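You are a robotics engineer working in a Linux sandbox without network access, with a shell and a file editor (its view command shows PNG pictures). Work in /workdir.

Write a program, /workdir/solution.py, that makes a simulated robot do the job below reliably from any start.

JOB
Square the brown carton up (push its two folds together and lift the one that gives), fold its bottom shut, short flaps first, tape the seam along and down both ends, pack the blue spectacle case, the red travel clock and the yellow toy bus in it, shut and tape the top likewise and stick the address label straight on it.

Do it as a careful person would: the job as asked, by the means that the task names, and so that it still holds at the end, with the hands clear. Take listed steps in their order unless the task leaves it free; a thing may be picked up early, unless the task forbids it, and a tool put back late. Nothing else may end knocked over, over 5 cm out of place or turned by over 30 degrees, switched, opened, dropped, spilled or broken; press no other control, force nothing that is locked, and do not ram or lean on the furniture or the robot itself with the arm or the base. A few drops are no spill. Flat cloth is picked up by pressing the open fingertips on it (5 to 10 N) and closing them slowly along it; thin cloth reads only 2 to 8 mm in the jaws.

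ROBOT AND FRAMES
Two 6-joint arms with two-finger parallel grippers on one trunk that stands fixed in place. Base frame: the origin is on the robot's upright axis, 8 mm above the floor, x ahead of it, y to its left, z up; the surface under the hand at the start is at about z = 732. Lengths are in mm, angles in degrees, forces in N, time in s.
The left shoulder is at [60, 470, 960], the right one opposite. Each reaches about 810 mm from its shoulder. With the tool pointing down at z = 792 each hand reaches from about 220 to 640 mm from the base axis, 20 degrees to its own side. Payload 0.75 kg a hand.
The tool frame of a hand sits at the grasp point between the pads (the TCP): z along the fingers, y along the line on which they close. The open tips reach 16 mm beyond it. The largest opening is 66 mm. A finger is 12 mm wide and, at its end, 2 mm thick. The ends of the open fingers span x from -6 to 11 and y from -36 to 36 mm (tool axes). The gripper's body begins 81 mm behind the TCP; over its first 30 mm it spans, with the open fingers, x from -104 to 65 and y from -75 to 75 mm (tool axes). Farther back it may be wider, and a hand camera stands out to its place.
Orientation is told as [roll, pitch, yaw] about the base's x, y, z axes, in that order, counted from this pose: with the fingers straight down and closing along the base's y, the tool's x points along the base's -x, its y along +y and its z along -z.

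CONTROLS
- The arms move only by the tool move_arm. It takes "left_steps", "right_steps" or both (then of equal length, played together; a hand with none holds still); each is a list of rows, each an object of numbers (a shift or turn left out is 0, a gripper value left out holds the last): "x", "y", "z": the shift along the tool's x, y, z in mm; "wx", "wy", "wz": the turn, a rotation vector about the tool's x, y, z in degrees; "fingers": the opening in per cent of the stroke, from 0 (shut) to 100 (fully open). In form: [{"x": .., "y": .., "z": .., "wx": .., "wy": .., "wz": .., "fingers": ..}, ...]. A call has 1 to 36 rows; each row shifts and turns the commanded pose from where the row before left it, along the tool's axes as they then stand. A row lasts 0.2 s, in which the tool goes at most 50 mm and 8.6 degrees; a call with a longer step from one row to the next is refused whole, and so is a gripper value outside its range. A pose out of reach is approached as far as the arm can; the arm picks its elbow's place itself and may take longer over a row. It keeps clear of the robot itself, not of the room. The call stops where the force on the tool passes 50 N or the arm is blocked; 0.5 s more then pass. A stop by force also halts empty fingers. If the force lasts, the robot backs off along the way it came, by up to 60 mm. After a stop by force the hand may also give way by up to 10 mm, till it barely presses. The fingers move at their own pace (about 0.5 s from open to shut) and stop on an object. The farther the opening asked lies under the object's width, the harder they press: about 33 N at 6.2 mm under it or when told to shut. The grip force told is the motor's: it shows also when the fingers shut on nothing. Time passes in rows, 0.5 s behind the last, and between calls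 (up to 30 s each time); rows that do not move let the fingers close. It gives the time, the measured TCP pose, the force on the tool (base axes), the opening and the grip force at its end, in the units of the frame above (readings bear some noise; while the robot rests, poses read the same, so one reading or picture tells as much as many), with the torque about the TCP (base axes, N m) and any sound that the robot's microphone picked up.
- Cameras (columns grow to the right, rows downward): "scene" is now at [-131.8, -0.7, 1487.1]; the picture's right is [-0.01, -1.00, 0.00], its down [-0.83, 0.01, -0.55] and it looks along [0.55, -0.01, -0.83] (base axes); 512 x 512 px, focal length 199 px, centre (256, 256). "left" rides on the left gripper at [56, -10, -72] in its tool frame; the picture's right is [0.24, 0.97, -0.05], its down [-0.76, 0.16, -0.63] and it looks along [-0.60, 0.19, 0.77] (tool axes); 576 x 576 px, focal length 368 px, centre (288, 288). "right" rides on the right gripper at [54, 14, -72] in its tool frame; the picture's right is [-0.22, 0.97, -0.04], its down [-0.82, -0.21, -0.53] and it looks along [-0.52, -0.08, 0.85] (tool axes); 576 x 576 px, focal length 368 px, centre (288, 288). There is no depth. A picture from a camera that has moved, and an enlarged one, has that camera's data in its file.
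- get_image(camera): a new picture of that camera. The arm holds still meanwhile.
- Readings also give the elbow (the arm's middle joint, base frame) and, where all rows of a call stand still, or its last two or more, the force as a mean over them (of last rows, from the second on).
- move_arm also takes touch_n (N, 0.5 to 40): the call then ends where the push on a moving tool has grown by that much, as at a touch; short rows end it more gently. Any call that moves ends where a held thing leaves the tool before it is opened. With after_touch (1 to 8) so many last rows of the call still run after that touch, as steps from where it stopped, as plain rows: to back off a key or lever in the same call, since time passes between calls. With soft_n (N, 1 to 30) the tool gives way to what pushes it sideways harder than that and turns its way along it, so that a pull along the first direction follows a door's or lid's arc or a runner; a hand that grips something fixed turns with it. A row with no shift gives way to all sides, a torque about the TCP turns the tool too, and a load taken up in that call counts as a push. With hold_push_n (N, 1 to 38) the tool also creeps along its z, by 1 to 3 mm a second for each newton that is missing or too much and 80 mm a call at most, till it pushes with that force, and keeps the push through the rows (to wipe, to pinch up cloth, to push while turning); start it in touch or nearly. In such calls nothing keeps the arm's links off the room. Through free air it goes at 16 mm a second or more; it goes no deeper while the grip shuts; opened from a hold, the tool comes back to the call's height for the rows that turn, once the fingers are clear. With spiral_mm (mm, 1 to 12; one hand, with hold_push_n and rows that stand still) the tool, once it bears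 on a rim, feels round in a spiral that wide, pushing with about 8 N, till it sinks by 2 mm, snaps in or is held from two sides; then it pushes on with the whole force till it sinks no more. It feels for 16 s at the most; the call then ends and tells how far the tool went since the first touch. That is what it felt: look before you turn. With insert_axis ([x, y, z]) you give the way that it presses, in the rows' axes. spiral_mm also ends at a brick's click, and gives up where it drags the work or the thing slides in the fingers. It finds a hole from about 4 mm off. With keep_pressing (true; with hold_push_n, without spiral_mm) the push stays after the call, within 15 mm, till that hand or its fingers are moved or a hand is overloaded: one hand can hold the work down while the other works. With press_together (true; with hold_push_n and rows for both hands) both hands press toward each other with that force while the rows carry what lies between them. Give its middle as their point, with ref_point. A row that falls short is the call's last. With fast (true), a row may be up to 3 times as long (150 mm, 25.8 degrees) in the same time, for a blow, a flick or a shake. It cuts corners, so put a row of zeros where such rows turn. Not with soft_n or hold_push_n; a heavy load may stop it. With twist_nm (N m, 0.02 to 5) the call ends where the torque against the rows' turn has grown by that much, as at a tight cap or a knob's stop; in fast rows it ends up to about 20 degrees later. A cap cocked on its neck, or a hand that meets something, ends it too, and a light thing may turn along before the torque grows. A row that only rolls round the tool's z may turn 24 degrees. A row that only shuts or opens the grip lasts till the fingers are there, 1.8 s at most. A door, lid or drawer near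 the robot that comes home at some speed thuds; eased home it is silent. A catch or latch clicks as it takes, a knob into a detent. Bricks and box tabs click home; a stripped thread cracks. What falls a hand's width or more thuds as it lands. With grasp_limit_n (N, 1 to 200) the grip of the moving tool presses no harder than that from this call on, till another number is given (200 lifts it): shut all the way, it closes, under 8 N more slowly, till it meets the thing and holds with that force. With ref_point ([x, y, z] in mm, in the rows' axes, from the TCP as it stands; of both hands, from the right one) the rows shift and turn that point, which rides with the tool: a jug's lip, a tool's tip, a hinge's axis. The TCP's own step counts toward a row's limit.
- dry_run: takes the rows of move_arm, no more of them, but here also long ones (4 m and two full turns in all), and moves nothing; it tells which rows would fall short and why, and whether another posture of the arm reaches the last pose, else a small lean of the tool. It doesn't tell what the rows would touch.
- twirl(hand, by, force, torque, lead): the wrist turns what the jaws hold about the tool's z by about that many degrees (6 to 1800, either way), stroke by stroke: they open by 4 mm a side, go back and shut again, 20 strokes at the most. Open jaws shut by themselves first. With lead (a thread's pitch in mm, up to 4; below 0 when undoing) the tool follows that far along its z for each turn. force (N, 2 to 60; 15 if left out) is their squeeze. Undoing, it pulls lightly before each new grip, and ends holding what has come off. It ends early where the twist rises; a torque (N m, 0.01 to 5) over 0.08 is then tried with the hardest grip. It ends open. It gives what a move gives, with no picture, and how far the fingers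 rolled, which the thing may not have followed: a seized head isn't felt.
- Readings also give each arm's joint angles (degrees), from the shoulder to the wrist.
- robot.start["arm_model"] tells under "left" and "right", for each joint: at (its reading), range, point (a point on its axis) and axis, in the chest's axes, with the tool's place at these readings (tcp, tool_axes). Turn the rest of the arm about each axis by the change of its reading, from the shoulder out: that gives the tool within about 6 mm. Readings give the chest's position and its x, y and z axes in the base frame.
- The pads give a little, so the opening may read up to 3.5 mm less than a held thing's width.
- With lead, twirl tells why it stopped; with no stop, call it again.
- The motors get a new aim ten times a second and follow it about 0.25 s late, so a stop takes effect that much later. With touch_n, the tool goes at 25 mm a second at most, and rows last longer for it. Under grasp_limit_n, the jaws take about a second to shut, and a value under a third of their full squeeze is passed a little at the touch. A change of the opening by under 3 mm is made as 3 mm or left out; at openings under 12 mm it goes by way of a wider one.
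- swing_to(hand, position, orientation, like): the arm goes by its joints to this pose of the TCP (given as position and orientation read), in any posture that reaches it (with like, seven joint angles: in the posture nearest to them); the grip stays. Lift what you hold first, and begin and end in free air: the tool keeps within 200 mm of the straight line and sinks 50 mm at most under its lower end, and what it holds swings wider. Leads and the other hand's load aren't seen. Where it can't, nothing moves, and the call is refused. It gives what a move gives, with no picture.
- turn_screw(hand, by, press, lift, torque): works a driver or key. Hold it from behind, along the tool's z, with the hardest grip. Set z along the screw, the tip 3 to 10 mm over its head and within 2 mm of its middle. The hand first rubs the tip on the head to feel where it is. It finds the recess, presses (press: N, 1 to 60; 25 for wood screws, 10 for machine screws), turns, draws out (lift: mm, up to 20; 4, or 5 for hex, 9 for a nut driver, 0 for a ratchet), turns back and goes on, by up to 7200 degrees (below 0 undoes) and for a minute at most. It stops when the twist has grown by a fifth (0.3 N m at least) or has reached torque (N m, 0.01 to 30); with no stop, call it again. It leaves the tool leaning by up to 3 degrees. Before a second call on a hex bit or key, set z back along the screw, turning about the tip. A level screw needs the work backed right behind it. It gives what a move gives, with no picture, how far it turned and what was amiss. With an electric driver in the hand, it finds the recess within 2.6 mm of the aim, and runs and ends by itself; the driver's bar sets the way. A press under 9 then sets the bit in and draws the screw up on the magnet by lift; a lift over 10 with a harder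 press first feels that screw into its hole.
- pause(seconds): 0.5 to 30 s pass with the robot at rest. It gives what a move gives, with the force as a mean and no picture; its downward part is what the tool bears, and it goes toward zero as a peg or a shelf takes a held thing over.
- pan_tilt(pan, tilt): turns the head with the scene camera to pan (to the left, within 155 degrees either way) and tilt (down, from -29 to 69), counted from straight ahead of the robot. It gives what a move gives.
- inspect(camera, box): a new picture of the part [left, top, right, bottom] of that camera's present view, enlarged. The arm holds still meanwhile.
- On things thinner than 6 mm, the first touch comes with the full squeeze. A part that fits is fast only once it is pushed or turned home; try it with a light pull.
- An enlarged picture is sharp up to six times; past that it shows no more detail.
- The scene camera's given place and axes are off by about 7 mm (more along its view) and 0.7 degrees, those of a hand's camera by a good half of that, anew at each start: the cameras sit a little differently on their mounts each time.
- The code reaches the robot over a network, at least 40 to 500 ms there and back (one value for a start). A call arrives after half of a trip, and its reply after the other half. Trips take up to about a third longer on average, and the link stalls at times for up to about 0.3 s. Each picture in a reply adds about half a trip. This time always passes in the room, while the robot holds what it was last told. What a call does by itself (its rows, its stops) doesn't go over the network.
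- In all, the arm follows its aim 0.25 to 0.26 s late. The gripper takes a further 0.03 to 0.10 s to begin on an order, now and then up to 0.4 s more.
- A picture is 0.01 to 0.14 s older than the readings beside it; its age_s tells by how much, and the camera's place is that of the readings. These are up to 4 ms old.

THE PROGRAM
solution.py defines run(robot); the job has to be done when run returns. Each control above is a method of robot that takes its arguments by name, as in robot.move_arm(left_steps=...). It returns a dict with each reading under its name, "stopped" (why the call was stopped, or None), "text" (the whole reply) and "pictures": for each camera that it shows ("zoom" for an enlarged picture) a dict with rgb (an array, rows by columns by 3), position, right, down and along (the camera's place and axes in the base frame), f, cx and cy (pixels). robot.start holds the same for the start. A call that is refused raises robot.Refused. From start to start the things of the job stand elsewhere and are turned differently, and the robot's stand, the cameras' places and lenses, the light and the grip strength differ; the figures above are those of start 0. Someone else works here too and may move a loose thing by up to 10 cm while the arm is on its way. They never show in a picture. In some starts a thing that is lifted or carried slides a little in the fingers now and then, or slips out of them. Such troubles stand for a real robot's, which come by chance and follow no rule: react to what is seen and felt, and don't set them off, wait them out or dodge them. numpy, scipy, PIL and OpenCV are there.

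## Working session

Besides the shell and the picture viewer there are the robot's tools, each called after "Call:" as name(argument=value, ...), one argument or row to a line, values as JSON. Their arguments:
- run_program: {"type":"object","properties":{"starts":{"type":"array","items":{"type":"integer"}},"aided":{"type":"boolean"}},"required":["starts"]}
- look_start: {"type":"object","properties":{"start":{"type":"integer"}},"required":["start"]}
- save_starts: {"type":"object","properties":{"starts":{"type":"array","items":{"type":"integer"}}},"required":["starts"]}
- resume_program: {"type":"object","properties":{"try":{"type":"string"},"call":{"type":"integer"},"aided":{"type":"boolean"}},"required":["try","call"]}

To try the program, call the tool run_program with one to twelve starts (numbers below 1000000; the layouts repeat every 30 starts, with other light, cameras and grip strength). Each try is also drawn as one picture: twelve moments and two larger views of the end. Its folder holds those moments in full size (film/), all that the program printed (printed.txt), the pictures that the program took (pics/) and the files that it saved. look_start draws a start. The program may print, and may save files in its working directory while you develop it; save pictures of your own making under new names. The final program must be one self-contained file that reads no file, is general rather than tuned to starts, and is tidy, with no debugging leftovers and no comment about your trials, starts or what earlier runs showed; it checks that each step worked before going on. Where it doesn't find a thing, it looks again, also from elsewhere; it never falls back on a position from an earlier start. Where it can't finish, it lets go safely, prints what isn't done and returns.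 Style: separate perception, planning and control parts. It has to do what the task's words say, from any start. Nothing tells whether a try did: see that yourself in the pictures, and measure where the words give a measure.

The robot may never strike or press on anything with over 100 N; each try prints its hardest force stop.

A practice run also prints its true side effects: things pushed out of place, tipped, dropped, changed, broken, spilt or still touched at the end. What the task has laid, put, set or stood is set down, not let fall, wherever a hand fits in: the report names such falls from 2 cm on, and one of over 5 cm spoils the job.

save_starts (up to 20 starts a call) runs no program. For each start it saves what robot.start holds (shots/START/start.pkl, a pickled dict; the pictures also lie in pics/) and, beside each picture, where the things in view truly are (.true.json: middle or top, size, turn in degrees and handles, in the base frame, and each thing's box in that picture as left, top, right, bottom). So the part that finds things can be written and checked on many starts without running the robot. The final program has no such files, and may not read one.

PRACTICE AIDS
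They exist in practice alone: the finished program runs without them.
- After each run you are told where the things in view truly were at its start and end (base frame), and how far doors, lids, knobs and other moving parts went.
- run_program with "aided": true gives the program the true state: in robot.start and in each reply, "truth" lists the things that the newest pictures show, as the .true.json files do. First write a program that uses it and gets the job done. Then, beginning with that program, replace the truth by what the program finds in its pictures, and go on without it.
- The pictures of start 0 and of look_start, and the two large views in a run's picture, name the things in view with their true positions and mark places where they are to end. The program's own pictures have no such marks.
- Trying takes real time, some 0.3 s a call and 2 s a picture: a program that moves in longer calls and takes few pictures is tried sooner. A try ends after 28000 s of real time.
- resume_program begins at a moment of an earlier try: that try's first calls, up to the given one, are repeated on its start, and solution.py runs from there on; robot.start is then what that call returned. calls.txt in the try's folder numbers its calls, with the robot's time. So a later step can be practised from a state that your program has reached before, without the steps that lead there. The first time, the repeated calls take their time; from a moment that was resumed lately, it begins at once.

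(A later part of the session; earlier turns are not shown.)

```bash
cd /workdir && wc -l src/*.py && ls runs | tail -5
```

```text
   160 src/a_geom.py
   177 src/b_robot.py
   178 src/c_picture.py
   175 src/d_match.py
   161 src/e_things.py
   137 src/f_carton.py
   203 src/g_scene.py
   139 src/h_plan.py
   222 src/i_plan_steps.py
   265 src/j_plan_flaps.py
   111 src/k_plan_pack.py
    79 src/l_plan_gun.py
   173 src/m_control.py
   273 src/n_hands.py
   128 src/p_job.py
   130 src/q_job.py
   307 src/r_job.py
    48 src/y_main.py
    90 src/z_dev.py
  3156 total
077_start11
077_start21
077_start22
077_start3
077_start6
```

```bash
cd /workdir && cat src/g_scene.py && cat dev/carttest.py
```

```text
# ======================================================================================
# Perception: the whole scene
# ======================================================================================

ITEMS = (CASE, BUS, CLOCK)


class Scene:
    """Where everything was last seen. `view(point, reach)` takes a picture."""

    def __init__(self, calibration, view):
        self.calibration, self.view = calibration, view
        self.things, self.carton = {}, None
        self.taken = set()

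    @property
    def table(self):
        return self.calibration.table

    @property
    def feeder(self):
        return Box(self.things[LABEL].pose, vec(-36, -60, 0), vec(86, 60, FEEDER_HEIGHT))

    def solids(self, kind):
        return self.things[kind].solids() + ([self.feeder.corners()] if kind is LABEL else [])

    def edge_distance(self, points):
        """How far inside the table's edges each point lies."""
        return (TABLE.high - np.abs(self.things[TABLE].pose.local(points)))[..., :2].min(-1)

    def places(self, middle, reach, step):
        places = area(vec(*middle[:2], self.table), reach, reach, step)
        return places[self.edge_distance(places) > 10]

    def fixtures(self):
        """Boxes round all that has to stay where it is, but for the gun."""
        leaflet = self.things[LEAFLET].pose
        board = Box(leaflet @ Pose(np.zeros(3), rot_y(30)), vec(-3, -213, -80), vec(150, 213, 304))
        label = Box(self.feeder.pose, vec(-58, -38, FEEDER_HEIGHT - 8), vec(0, 38, FEEDER_HEIGHT))
        return [board, self.feeder, label, ROBOT_PLATE, *ARM_BASES]

    def boxes(self, but=()):
        loose = self.lying(kind for kind in (GUN, *ITEMS) if kind not in but)
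        return self.fixtures() + [box for thing in loose for box in thing.boxes()]

    def imagined(self, carton=None, without=None):
        """The scene with the carton elsewhere, or without an item."""
        scene = copy.copy(self)
        scene.carton, scene.taken = carton or self.carton, self.taken | {without}
        return scene

    def lying(self, kinds):
        """Those of some things that are known to lie on the table."""
        return [self.things[kind] for kind in kinds if kind in self.things and kind not in self.taken]

    def top(self, lowered=0.0):
        return Box(upright(0, 0, self.table - lowered, 0), vec(-2e3, -2e3, -500), vec(2e3, 2e3, 0))

    def survey(self):
        """Find what is on the table; gives the name of the first thing that is missing, but for the items."""
        def find(finder, kind, places):
            thing = self._masked(finder, kind).find(kind, places)
            self.things.update({kind: thing} if thing else {})
            return thing

        self.things, self.carton, ahead = {}, None, vec(480, -170, self.table)
        whole = Finder(self.view(ahead, 860), ahead)
        whole.edges.ignore(grown(whole.picture.hidden, 8))
        for kind, offset, reach in ((LEAFLET, (160, -130, 0), (200, 380)), (TABLE, (80, -10, 0), (170, 320))):
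            if not find(whole, kind, area(ahead + offset, *reach, 8)):
                return kind.name
        left, right = (Finder(self.view(point, reach), point) for point, reach in
                       zip(self.things[TABLE].pose.at([(-130, 330, 0), (-130, -200, 0)]), (400, 460)))
        for finder, kind in ((left, LABEL), (left, CASE), (left, CLOCK), (left, BUS), (right, GUN)):
            if not find(finder, kind, self.places(finder.near, 440, 6)) and kind not in ITEMS:
                return kind.name
        edges = self._masked(right, Carton).edges
        edges.ignore_grain()
        self.carton = match_carton(edges, Carton.flat(upright(*right.near + (-30, 250, 0), -90)), 280, 60, 0, 0)
        return None if edges.quality(self.carton.lines(edges.picture))[0] > 0.17 else 'carton'

    def _masked(self, finder, sought):
        """A finder that is blind to the things other than the one sought."""
        others = set(self.things) - self.taken - {TABLE, sought}
        finder.ignore([solid for other in others for solid in self.solids(other)])
        finder.ignore(self.carton.solids() if self.carton else [])
        return finder

    def is_gone(self, kind):
        """Whether a thing's outline is missing where the hand leaves it in view."""
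        thing = self.things[kind]
        finder = self._masked(Finder(self.view(thing.middle, 130 + 0.4 * thing.size[0]), thing.middle), kind)
        quality, length = finder.edges.quality(thing.lines(finder.picture))
        log('there', round(quality, 2), round(length))
        return length > 40 and quality < 0.18

    def find_in(self, picture, kind, near, reach):
        """Find a thing in a picture, within some mm of a point."""
        finder, places = self._masked(Finder(picture, near), kind), self.places(near, reach, 5)
        found = [finder.find(each, places) for each in (GUNS if kind is GUN else [kind])]
        log('fits', [each and round(each.score, 2) for each in found])
        thing = max(filter(None, found), key=lambda each: each.score, default=None)
        if thing:
            old, alike = self.things.get(kind, thing), {CLOCK: 90, CASE: 180, BUS: 180}.get(kind, 360)
            yaw = old.pose.yaw + wrap(thing.pose.yaw - old.pose.yaw, alike)
            self.things[kind] = thing = thing._replace(pose=upright(*thing.pose.p, yaw))
        log('found', kind.name, thing and (f0(thing.middle), round(thing.pose.yaw), round(thing.score, 2)))
        return thing

    def suppose_under(self, kind, point):
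        """Take a thing to have fallen from a point."""
        if kind in self.things:
            thing = self.things[kind]
            self.things[kind] = thing._replace(pose=thing.pose.shifted((point - thing.middle) * (1, 1, 0)))

    def look_for(self, kind):
        """Find a thing again: near where it was, else farther off and then in a closer picture."""
        def look(reach):
            old = self.things[kind]
            return self.find_in(self.view(old.middle, reach + 0.4 * old.size[0]), kind, old.middle, reach)

        was, found = self.things[kind], look(130)
        if found and norm(found.middle - was.middle) < 90:
            return found
        return (look(320) or found) and (look(60) or self.things[kind])

    def look_at_gun(self, guess):
        """The pose of the gun in the hand, where it can turn about the jaws and slide between them."""
        def build(v):
            turned = guess @ Pose(GUN_GRIP + v[:3], from_rotvec(v[3:])) @ upright(*-GUN_GRIP, 0)
            return Thing(GUN, turned, np.ones(3), 0)

        def judge(v, level):
            return finder.score(build(v), level) - ((v / (90, 20, 60, 20, 400, 60)) ** 2).sum()

        middle = guess.at((200, 0, 30))
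        finder = Finder(self.view(middle, 230), middle)
        starts = [(judge(v, 0), *v) for v in grid(steps(10, 10), [0], steps(6, 6), [0], steps(48, 3), steps(6, 6))]
        values, score = max((climb(judge, start, (4, 3, 4, 3, 3, 2)) for start in distinct(starts, 3, 8)),
                            key=lambda fit: fit[1])
        log('gun', f1(values), round(score, 2))
        return build(values).pose if score > 0.7 else None

    def _paper(self, picture, near):
        """The mask of what shows of the leaflet, whose drawings of cartons are not to be taken for the real one."""
        scale, leaflet = picture.scale(near), picture.cover(self.things[LEAFLET].solids())
        return grown(grown(leaflet & (Colours(picture, near).pale > 0.7), 40 * scale), -46 * scale)

    def look_at_carton(self, guess, shear=10, bend=0, shapes=()):
        """Find the carton near a guess, else farther from it. Just where it is expected, less evidence will do.

        Where it may have any of some shapes, the one that fits best is taken."""
        for reach, turn in ((119, 32), (252, 64)):
            picture = self.view(guess.middle, 160 + reach)
            edges = Edges(picture, guess.middle)
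            edges.ignore(self._paper(picture, guess.middle))
            shape = max((match_carton(edges, each, reach, turn, shear, 0) for each in shapes), default=guess,
                        key=lambda fit: edges.total(fit.lines(picture).counted_once(picture), 1))
            carton = match_carton(edges, shape, reach, turn, shear, 0 if shape.shut else bend)
            quality, length = edges.quality(carton.lines(picture))
            expected = np.all(np.less(carton.base.gap(guess.base), (12, 6)))
            possible = Blocks(self.fixtures()).gaps(carton.outline()).min() > -20
            if possible and quality > (0.1 if expected else 0.2) and length > 450:
                self.carton = carton
                return carton
        return None

    def _shows_tape(self, picture, xs, zs):
        """Whether the tape's yellow stands out from the board all along a part of its way."""
        pixels = picture.project(self.carton.rim.at(grid(xs, zs, (-46, -10, 10, 46))[:, (0, 2, 1)]))
        across = sample(Colours(picture, self.carton.middle).yellowness, pixels).reshape(-1, 4)
        contrast = across[:, 1:3].max(1) - across[:, ::3].min(1)
        log('tape', f0(100 * np.percentile(contrast, (0, 50, 100))))
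        return contrast.min() > max(0.15, 0.45 * np.median(contrast))

    def seam_is_taped(self):
        """Whether there is tape along the seam and down the left end."""
        picture = self.view(self.carton.middle, 180)
        return self._shows_tape(picture, steps(96, 6), [BOARD]) and self._shows_tape(picture, [-END], range(-50, -3))

    def right_end_is_taped(self, picture):
        return self._shows_tape(picture, [END], range(-46, -3))

    def is_packed(self, kind):
        """Whether an item's colour shows inside the open carton."""
        picture = self.view(self.carton.middle, 180)
        colours = Colours(picture, self.carton.middle)
        pixels = picture.project(self.carton.base.at(grid(steps(100, 3), steps(66, 3), (50,))))
        yellowness = sample(colours.yellowness, pixels)
        shown = {CASE: sample(colours.blue, pixels) > 0.3, CLOCK: sample(colours.red, pixels) > 0.9,
                 BUS: yellowness > np.median(yellowness) + 0.45}
        log('packed', [int(v.sum()) for v in shown.values()])
        return shown[kind].sum() > 40

    def look_at_label(self, guess):
        """The label's pose on the carton's top, or None. It is told by the part that no fingers hold up."""
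        flat_part = Kind(LABEL.name, [grid((-15, LABEL_LENGTH / 2), (-LABEL_WIDTH / 2, LABEL_WIDTH / 2), (0,))],
                         {'pale': grid((-5, 20, 50), (-32, 32), (0,))}, guess.yaw + steps(40, 8), 0.7)
        label = Finder(self.view(guess.p, 180), guess.p).find(flat_part, area(guess.at((21, 0, 0)), 45, 45, 5))
        log('label', label and (f1(guess.local(label.pose.p)), round(label.pose.yaw - guess.yaw, 1), round(label.score, 2)))
        return label and label.pose


from cp import *
import time
def C(x): return Carton(Pose(*x[0]),*x[1:])
def one(f):
    run=f.split('/')[-2]; n=int(os.path.basename(f)[1:4]); g,c,k=pickle.load(open(f,'rb')); g=C(g)
    if (sys.argv[1]=='lying')!=g.lying: return
    if os.path.exists(f'/workdir/runs/{run}/p{n-1:03d}_look_at_carton.png') and not os.path.exists(f'/workdir/runs/{run}/p{n-1:03d}.fit'): n-=1
    p=load_pic(f'/workdir/runs/{run}/p{n:03d}_look_at_carton.png'); j=load_job(run,'get_ready'); T=p.d['truth'].get('brown carton'); out=f'{run[1:3]}_{run[9:]} {n}'
    for grain in (0,1):
        e=Edges(p,g.middle); e.ignore(j.scene._paper(p,g.middle))
        if grain: e.ignore_grain()
        r=match_carton(e,g,119,32,k.get('shear',10),0 if g.shut else k.get('bend',0)); q=e.quality(r.lines(p))[0]
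        far=max(e.quality(match_carton(e,g._replace(base=g.base.shifted(vec(0,s,0))),30,32,0,0).lines(p))[0] for s in (-170,170))
        out+=f' | q{q:.2f}/{far:.2f} c{r.corner:.0f} '+(f"e{norm((r.panels()[0].corners().mean(0)-T['centre'])[:2]):.0f}" if T else '')+(' '+str(f0(r.flaps)).replace(' ','') if k.get('bend',0)>20 else '')
    if T: out+=' T '+' '.join(f"{t['now']:.0f}" for nme,t in sorted(p.d['truth'].items()) if 'left wall' in nme or (k.get('bend',0)>20 and 'flap' in nme and ('top' in nme)==bool(g.under)))
    return out
import multiprocessing as mp
for o in mp.Pool(2).imap(one,[f for a in sys.argv[2:] for f in sorted(glob.glob(f'/workdir/runs/{a}.fit'))]):
    if o: print(o)
```

```bash
cd /workdir && sed -i "s|for f in sorted(glob.glob(f'/workdir/runs/{a}.fit'))\]|for f in sorted(glob.glob(f'/workdir/runs/{a}.fit')) if os.path.getsize(f)]|" dev/carttest.py && cd dev && time OMP_NUM_THREADS=1 python3 carttest.py lying '077*/*' 2>&1 | tail -50
```

```text
77_0 63 | q0.35/0.19 c4 e4 | q0.31/0.15 c4 e4 T 
77_0 64 | q0.33/0.19 c2 e3 | q0.29/0.15 c2 e3 T 
77_0 67 | q0.34/0.20 c2 e3 | q0.30/0.17 c2 e3 T 2
77_0 79 | q0.36/0.15 c80 e4 | q0.34/0.12 c80 e4 T 81
77_11 63 | q0.25/0.15 c2 e0 | q0.25/0.13 c2 e0 T 2
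77_11 86 | q0.24/0.16 c2 e0 | q0.24/0.14 c2 e0 T 2
77_11 91 | q0.17/0.10 c2 e141 | q0.25/0.10 c2 e1 T 2
77_11 98 | q0.11/0.10 c13 e284 | q0.13/0.06 c5 e138 T 2
77_21 57 | q0.36/0.25 c3 e2 | q0.33/0.19 c3 e2 T 
77_21 58 | q0.36/0.25 c2 e3 | q0.33/0.20 c2 e2 T 
77_22 68 | q0.40/0.21 c4 e5 | q0.37/0.18 c4 e5 T 
77_22 69 | q0.40/0.21 c2 e3 | q0.36/0.18 c2 e3 T 
77_22 75 | q0.37/0.24 c4 e5 | q0.35/0.22 c4 e5 T 2
77_22 76 | q0.37/0.25 c2 e5 | q0.35/0.22 c2 e5 T 2
77_22 84 | q0.36/0.24 c3 e4 | q0.33/0.22 c3 e4 T 2
77_22 85 | q0.36/0.25 c2 e5 | q0.33/0.22 c2 e4 T 2
77_22 90 | q0.37/0.22 c2 e3 | q0.34/0.19 c2 e3 T 2
77_22 102 | q0.38/0.18 c81 e4 | q0.36/0.16 c81 e4 T 81
77_3 60 | q0.34/0.18 c4 e6 | q0.30/0.15 c3 e6 T 
77_3 61 | q0.34/0.18 c2 e5 | q0.30/0.15 c2 e5 T 
77_3 77 | q0.34/0.18 c4 e6 | q0.30/0.15 c4 e6 T 
77_3 78 | q0.34/0.17 c2 e5 | q0.30/0.15 c2 e5 T 
77_3 83 | q0.36/0.26 c2 e5 | q0.34/0.22 c2 e5 T 2
77_3 87 | q0.33/0.19 c2 e5 | q0.31/0.16 c2 e5 T 2
77_3 100 | q0.33/0.20 c2 e4 | q0.31/0.17 c2 e4 T 2
77_3 103 | q0.33/0.19 c2 e4 | q0.31/0.17 c2 e4 T 2
77_3 115 | q0.32/0.12 c81 e4 | q0.32/0.12 c81 e4 T 81
77_6 65 | q0.43/0.25 c4 e5 | q0.37/0.19 c4 e4 T 
77_6 66 | q0.42/0.26 c2 e7 | q0.36/0.21 c2 e7 T 
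77_6 69 | q0.42/0.25 c2 e6 | q0.36/0.20 c2 e7 T 2
77_6 81 | q0.37/0.18 c81 e4 | q0.34/0.11 c81 e4 T 82
real	3m51.573s
user	7m19.659s
sys	0m1.144s
```

```bash
cd /workdir && cat src/d_match.py src/f_carton.py
```

```text
# ======================================================================================
# Perception: matching drawn edges to a picture
# ======================================================================================

class Lines(namedtuple('Lines', 'points along')):
    """Short pieces of edges in space: their middles, and their directions times their lengths."""

    @classmethod
    def between(cls, starts, ends, spacing):
        starts, spans = np.asarray(starts, float), np.asarray(ends, float) - starts
        counts = np.maximum(np.round(np.linalg.norm(spans, axis=1) / spacing), 1).astype(int)
        edge = np.repeat(np.arange(len(counts)), counts)
        index = np.arange(len(edge)) - np.repeat(np.cumsum(counts) - counts, counts)
        along = spans[edge] / counts[edge, None]
        return cls(starts[edge] + (index[:, None] + 0.5) * along, along)

    @classmethod
    def joined(cls, parts):
        return cls(*map(np.vstack, zip(*parts)))

    def where(self, keep):
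        return Lines(self.points[keep], self.along[keep])

    def counted_once(self, picture, blur=3.0):
        """The pieces shortened where several of them fall on the same place of a picture."""
        scale = picture.scale(self.points.mean(0))
        middle, end = (picture.project(points) @ (1, 1j) / scale for points in (self.points, self.points + self.along))
        length = np.abs(end - middle) + 1e-6
        way = (end - middle + 1e-9) / length
        offset = (middle - middle[:, None]) * way.conj()[:, None]
        shared = np.clip((length + length[:, None]) / 2 - np.abs(offset.real), 0, np.minimum(length, length[:, None]))
        apart = (offset.imag / blur) ** 2 + ((way * way.conj()[:, None]).imag / 0.25) ** 2
        count = (shared * np.exp(-np.minimum(apart / 2, 20))).sum(1) / length
        return Lines(self.points, self.along / np.maximum(count, 1)[:, None])


def silhouettes(picture, solids, spacing):
    """The outlines of convex solids, of which each hides those after it."""
    parts, nearer = [], []
    for corners in solids:
        pixels = picture.project(corners)
        order = cv2.convexHull(pixels.astype(np.float32), returnPoints=False).ravel()
        lines = Lines.between(corners[order], corners[np.roll(order, -1)], spacing)
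        for ring in nearer:
            side, offset = np.roll(ring, -1, 0) - ring, picture.project(lines.points)[:, None] - ring
            cross = side[:, 0] * offset[..., 1] - side[:, 1] * offset[..., 0]
            lines = lines.where((cross > 0).any(1) & (cross < 0).any(1))
        parts.append(lines)
        nearer.append(pixels[order])
    return Lines.joined(parts)


class Edges:
    """How well a picture shows an edge, for each pixel and each of eight directions, at three blurs."""

    BLURS = (5.0, 2.2, 0.8)     # mm
    CHANCE = 0.2                # what plain surfaces score

    def __init__(self, picture, near):
        self.picture, self.scale = picture, picture.scale(near)
        level = np.log(cv2.GaussianBlur(picture.rgb.astype(np.float32), (0, 0), 0.9) + 30)
        grey = level.mean(2, keepdims=True)
        level = grey + 1.6 * (level - grey)
        gx, gy = (cv2.Scharr(level, -1, *order) / 32 for order in ((1, 0), (0, 1)))
        xx, xy, yy = (gx * gx).mean(2), (gx * gy).mean(2), (gy * gy).mean(2)
        change = [np.sqrt(np.maximum(cos(a) ** 2 * xx + sin(2 * a) * xy + sin(a) ** 2 * yy, 0))
                  for a in np.arange(8) * 22.5]
        across = [np.maximum(change[(k + 4) % 8] - change[k], 0).astype(np.float32) for k in range(8)]
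        self.strength = [value / (value + 0.03) for value in across]
        self.unseen = np.zeros(grey.shape[:2], bool)
        self.unseen[[0, -1]] = self.unseen[:, [0, -1]] = True
        self._maps, self._grainy = {}, False
        self.ignore(picture.hidden)

    def ignore(self, mask):
        self.unseen |= mask
        self._maps.clear()

    def ignore_grain(self):
        """Count edges only as far as they stand out from those around them that run the same way."""
        self._grainy = True
        self._maps.clear()

    def _chance(self, value):
        if not self._grainy:
            return self.CHANCE
        total, seen = (cv2.GaussianBlur(np.float32(each * ~self.unseen), (0, 0), 25 * self.scale) for each in (value, 1))
        return np.maximum(total / np.maximum(seen, 0.05), self.CHANCE)

    def _map(self, level):
        if level not in self._maps:
            blur = max(self.BLURS[level] * self.scale, 0.5)
            disc = cv2.getStructuringElement(cv2.MORPH_ELLIPSE, (2 * int(0.8 * blur) + 1,) * 2)
            maps = []
            for value in self.strength:
                value = cv2.GaussianBlur(np.where(self.unseen, np.float32(0), value), (0, 0), min(blur, 1.0))
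                value = cv2.GaussianBlur(cv2.dilate(value, disc), (0, 0), 0.7 * blur) if level < 2 else value
                maps.append(np.where(self.unseen, np.float32(0), value - self._chance(value)))
            self._maps[level] = np.vstack(maps)
        return self._maps[level]

    def read(self, lines, level, shifts=None):
        """Each piece's score (for each shift in space, if any are given) and its length as seen, in mm."""
        pixels = self.picture.project(lines.points)
        along = self.picture.project(lines.points + lines.along) - pixels
        direction = np.round(np.arctan2(along[:, 1], along[:, 0]) * 8 / np.pi) % 8
        if shifts is not None:
            pixels = self.picture.project(lines.points + shifts[:, None])
        rows, columns = self.unseen.shape
        pixels = np.clip(pixels, 0, (columns - 1, rows - 1))
        pixels[..., 1] += rows * direction
        return sample(self._map(level), pixels), np.linalg.norm(along, axis=1) / self.scale

    def total(self, lines, level, shifts=None):
        values, lengths = self.read(lines, level, shifts)
        return values @ lengths

    def mean(self, lines, level, shifts=None):
        values, lengths = self.read(lines, level, shifts)
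        return values @ lengths / max(lengths.sum(), 1.0)

    def quality(self, lines):
        """The mean score of the pieces that are in view, and their length."""
        pixels = self.picture.project(lines.points)
        values, lengths = self.read(lines.where(sample(self.unseen, pixels) < 0.5), 1)
        return float(values @ lengths / max(lengths.sum(), 1.0)), float(lengths.sum())


def climb(score, start, strides, levels=(0, 1, 2)):
    """Raise score(values, level) by ever shorter strides, on ever sharper edges."""
    values = np.array(start, float)
    for level in levels:
        best = score(values, level)
        for share in ((1.0, 0.5), (0.5, 0.25), (0.25, 0.1))[level]:
            for _ in range(8):
                before = best
                for move in np.diag(share * np.asarray(strides, float))[np.nonzero(strides)]:
                    for trial in (values + move, values - move):
                        value = score(trial, level)
                        if value > best:
                            best, values = value, trial
                            break
                if best == before:
                    break
    return values, best


def distinct(found, apart, count):
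    """The best few of some (score, *values) that differ from each other."""
    chosen = []
    for _, *values in sorted(found, reverse=True):
        if len(chosen) < count and all(np.abs(np.subtract(values, other)).max() > apart for other in chosen):
            chosen.append(values)
    return chosen


class Colours:
    """Soft masks of some colours, judged against the surroundings of a point."""

    def __init__(self, picture, near):
        level = np.log(cv2.GaussianBlur(picture.rgb.astype(np.float32), (0, 0), 1.0) + 12)
        red, warm = level[..., 0] - level[..., 1], level[..., 0] - level[..., 2]
        bright = level.max(2)
        nearby = np.ones((int(44 * picture.scale(near)) | 1,) * 2, np.uint8)
        brightest = cv2.dilate(bright, nearby)
        table = picture.cover([area(near + (50, 0, 0), 150, 150, 150)]) & ~picture.hidden
        self.red = np.clip((red - np.median(red[table]) - 0.15) / 0.35, 0, 1)
        self.yellowness = level[..., 1] - level[..., 2]
        self.blue = np.clip((-warm - 0.05) / 0.3, 0, 1)
        self.glossy_blue = cv2.dilate(self.blue, nearby) * np.clip((np.median(warm[table]) - warm) / 0.25, 0, 1)
        self.dark = np.clip((brightest - bright - 0.2) / 0.4, 0, 1)
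        self.warm = np.clip(warm / 0.2, 0, 1) * (1 - self.dark)
        self.pale = np.clip(2 - 2.5 * np.abs(warm) / max(np.median(warm[table]), 0.5), 0, 1) * (1 - self.dark)


# ======================================================================================
# Perception: the carton
# ======================================================================================

LENGTH, WIDTH, DEPTH, FLAP, BOARD = 210.0, 140.0, 101.0, 70.0, 3.5
FRONT, RIGHT, BACK, LEFT = range(4)
HALF_WALLS = [vec(LENGTH / 2, 0, DEPTH / 2), vec(WIDTH / 2, 0, DEPTH / 2 - BOARD)] * 2
END, SIDE = LENGTH / 2 + BOARD, WIDTH / 2 + BOARD
TAPE_WIDTH = 48.0
FLAT = 2.0      # the angle at the folds of a flat carton


class Carton(namedtuple('Carton', 'base lying corner flaps under')):
    """The carton's place and shape.

    `base` is on the table with x along the long walls, from left to right: under the left fold while
    the carton lies, else under its middle. `corner` is the angle between the front and the left wall.
    `flaps` tells how far inward each flap at the free end is bent, `under` the same for the other end."""

    @classmethod
    def flat(cls, base):
        return cls(base, True, FLAT, np.zeros(4), 0.0)

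    @classmethod
    def standing(cls, base, under, flaps=0.0):
        return cls(base, False, 90.0, np.zeros(4) + flaps, under)

    @property
    def across(self):
        return vec(cos(self.corner), sin(self.corner), 0)

    @property
    def tube(self):
        """The frame in the middle of the walls: y toward the back wall, z toward the free end."""
        if self.lying:
            fold = self.base @ Pose(BOARD * UP, rot_x(90))
            return Pose(fold.at(LENGTH / 2 * EX + WIDTH / 2 * self.across), fold.R)
        return self.base.shifted((DEPTH / 2 + (BOARD if self.under else FLAP)) * UP)

    @property
    def rim(self):
        """The frame between the hinges of the long flaps at the free end."""
        return self.tube @ upright(0, 0, DEPTH / 2, 0)

    def wall(self, k):
        """The frame in the middle of a wall's inner face: y inward, z toward the free end."""
        is_long = k in (FRONT, BACK)
        wall = upright(*(-WIDTH / 2 * self.across), 0) if is_long else upright(LENGTH / 2, 0, 0, self.corner)
        return self.tube @ upright(0, 0, 0, 180 * (k in (BACK, LEFT))) @ wall

    def hinge(self, k):
        return self.wall(k) @ upright(0, 0, HALF_WALLS[k][2], 0)

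    def panels(self):
        """For each wall: itself, its free flap and its other flap."""
        panels = []
        for k, (angle, half) in enumerate(zip(self.flaps, HALF_WALLS)):
            wall, side = self.wall(k), half[0] - 3
            panels += [Box(wall, -half - BOARD * EY, half),
                       Box(wall @ Pose(half * UP, rot_x(-angle)), vec(-side, -BOARD, 0), vec(side, 0, FLAP)),
                       Box(wall @ Pose(-half * UP, rot_x(self.under)), vec(-side, -BOARD, -FLAP), vec(side, 0, 0))]
        return panels

    def solids(self):
        return [panel.corners() for panel in self.panels()]

    @property
    def box(self):
        corners = self.base.local(np.vstack(self.solids()))
        return Box(self.base, corners.min(0), corners.max(0))

    @property
    def middle(self):
        return self.tube.p

    def outline(self):
        """Points along the edges of the board."""
        return self.base.at(carton_outline(self.lying, round(self.corner), tuple(np.round(self.flaps)), self.under))

    @property
    def shut(self):
        return self.flaps.min() > 85

    def lines(self, picture, spacing=14):
        """The edges that the camera can see: of the board or, on a shut carton, of its outline and the tape."""
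        panels = self.panels()
        if self.shut:
            tape = self.rim.at(box_corners((-END, -TAPE_WIDTH / 2, BOARD), (END, TAPE_WIDTH / 2, BOARD)))
            return Lines.joined([silhouettes(picture, [solid], spacing) for solid in (tape, np.vstack(self.solids()))])
        sides, top, bottom = [(0, 1), (2, 3), (4, 5), (6, 7)], [(1, 5), (3, 7)], [(0, 4), (2, 6)]
        pairs = itertools.cycle((sides[:3] + top + bottom, sides + top, sides + bottom))
        ends = np.vstack([panel.corners()[np.array(pair)] for panel, pair in zip(panels, pairs)])
        lines = Lines.between(ends[:, 0], ends[:, 1], spacing)
        return lines.where(~Blocks(panels).hide(picture.camera.p, lines.points))

    def tumbled(self):
        """The ways in which the empty carton may come to rest."""
        foot, under = upright(*self.middle[:2], self.base.p[2], self.base.yaw), 90.0 if self.shut else self.under
        standing = Carton(foot, False, self.corner, np.zeros(4), under)
        lying = [standing._replace(base=foot @ upright(0, 0, 0, turn) @ upright(-LENGTH / 2, 0, 0, 0), lying=True)
                 for turn in (0, 180)]
        return [standing, *lying, Carton.standing(foot, 0.0, under)] if under else [standing, lying[0]]

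    def changed(self, values):
        """The carton shifted in x and y, turned, sheared and with its flaps bent by so much."""
        base = Pose(self.base.p + (*values[:2], 0), rot_z(values[2]) @ self.base.R)
        return self._replace(base=base, corner=max(self.corner + values[3], FLAT), flaps=self.flaps + values[4:])


@functools.lru_cache(maxsize=None)
def carton_outline(*shape):
    points = np.vstack([edge_points(solid, 40) for solid in Carton(upright(0, 0, 0, 0), *shape).solids()])
    return points[np.unique(np.round(points / 12), axis=0, return_index=True)[1]]


def match_carton(edges, guess, reach, turn, shear, bend):
    """The carton that best matches a picture, within so much of a guess."""
    def judge(values, level):
        lines = guess.changed(values).lines(edges.picture)
        return edges.total(lines.counted_once(edges.picture) if bend or guess.lying else lines, level)

    shifts, found = area(np.zeros(3), reach, reach, 7), []
    shears = [change for change in steps(shear, 5) if FLAT - 5 < guess.corner + change < 105]
    for yaw, corner in grid(steps(turn, 4), shears):
        lines = guess.changed(vec(0, 0, yaw, corner, 0, 0, 0, 0)).lines(edges.picture, 28)
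        scores = edges.total(lines.counted_once(edges.picture) if guess.lying else lines, 0, shifts)
        found += [(scores[k], *shifts[k, :2], yaw, corner) for k in np.argsort(-scores)[:3]]
    fits = []
    for start in distinct(found, reach / 10, 3 if bend else 6):
        values = vec(*start, 0, 0, 0, 0)
        for move, angle in zip(np.eye(8)[4:], guess.flaps):
            bends = [change for change in steps(bend, 4) if not change or -50 < angle + change < 104]
            values = max(values + np.outer(bends, move), key=lambda trial: judge(trial, 0))
        fits.append(climb(judge, values, (4, 4, 2, 3 * (shear > 0), *[4 * (bend > 0)] * 4)))
    return guess.changed(max(fits, key=lambda fit: fit[1])[0])
```

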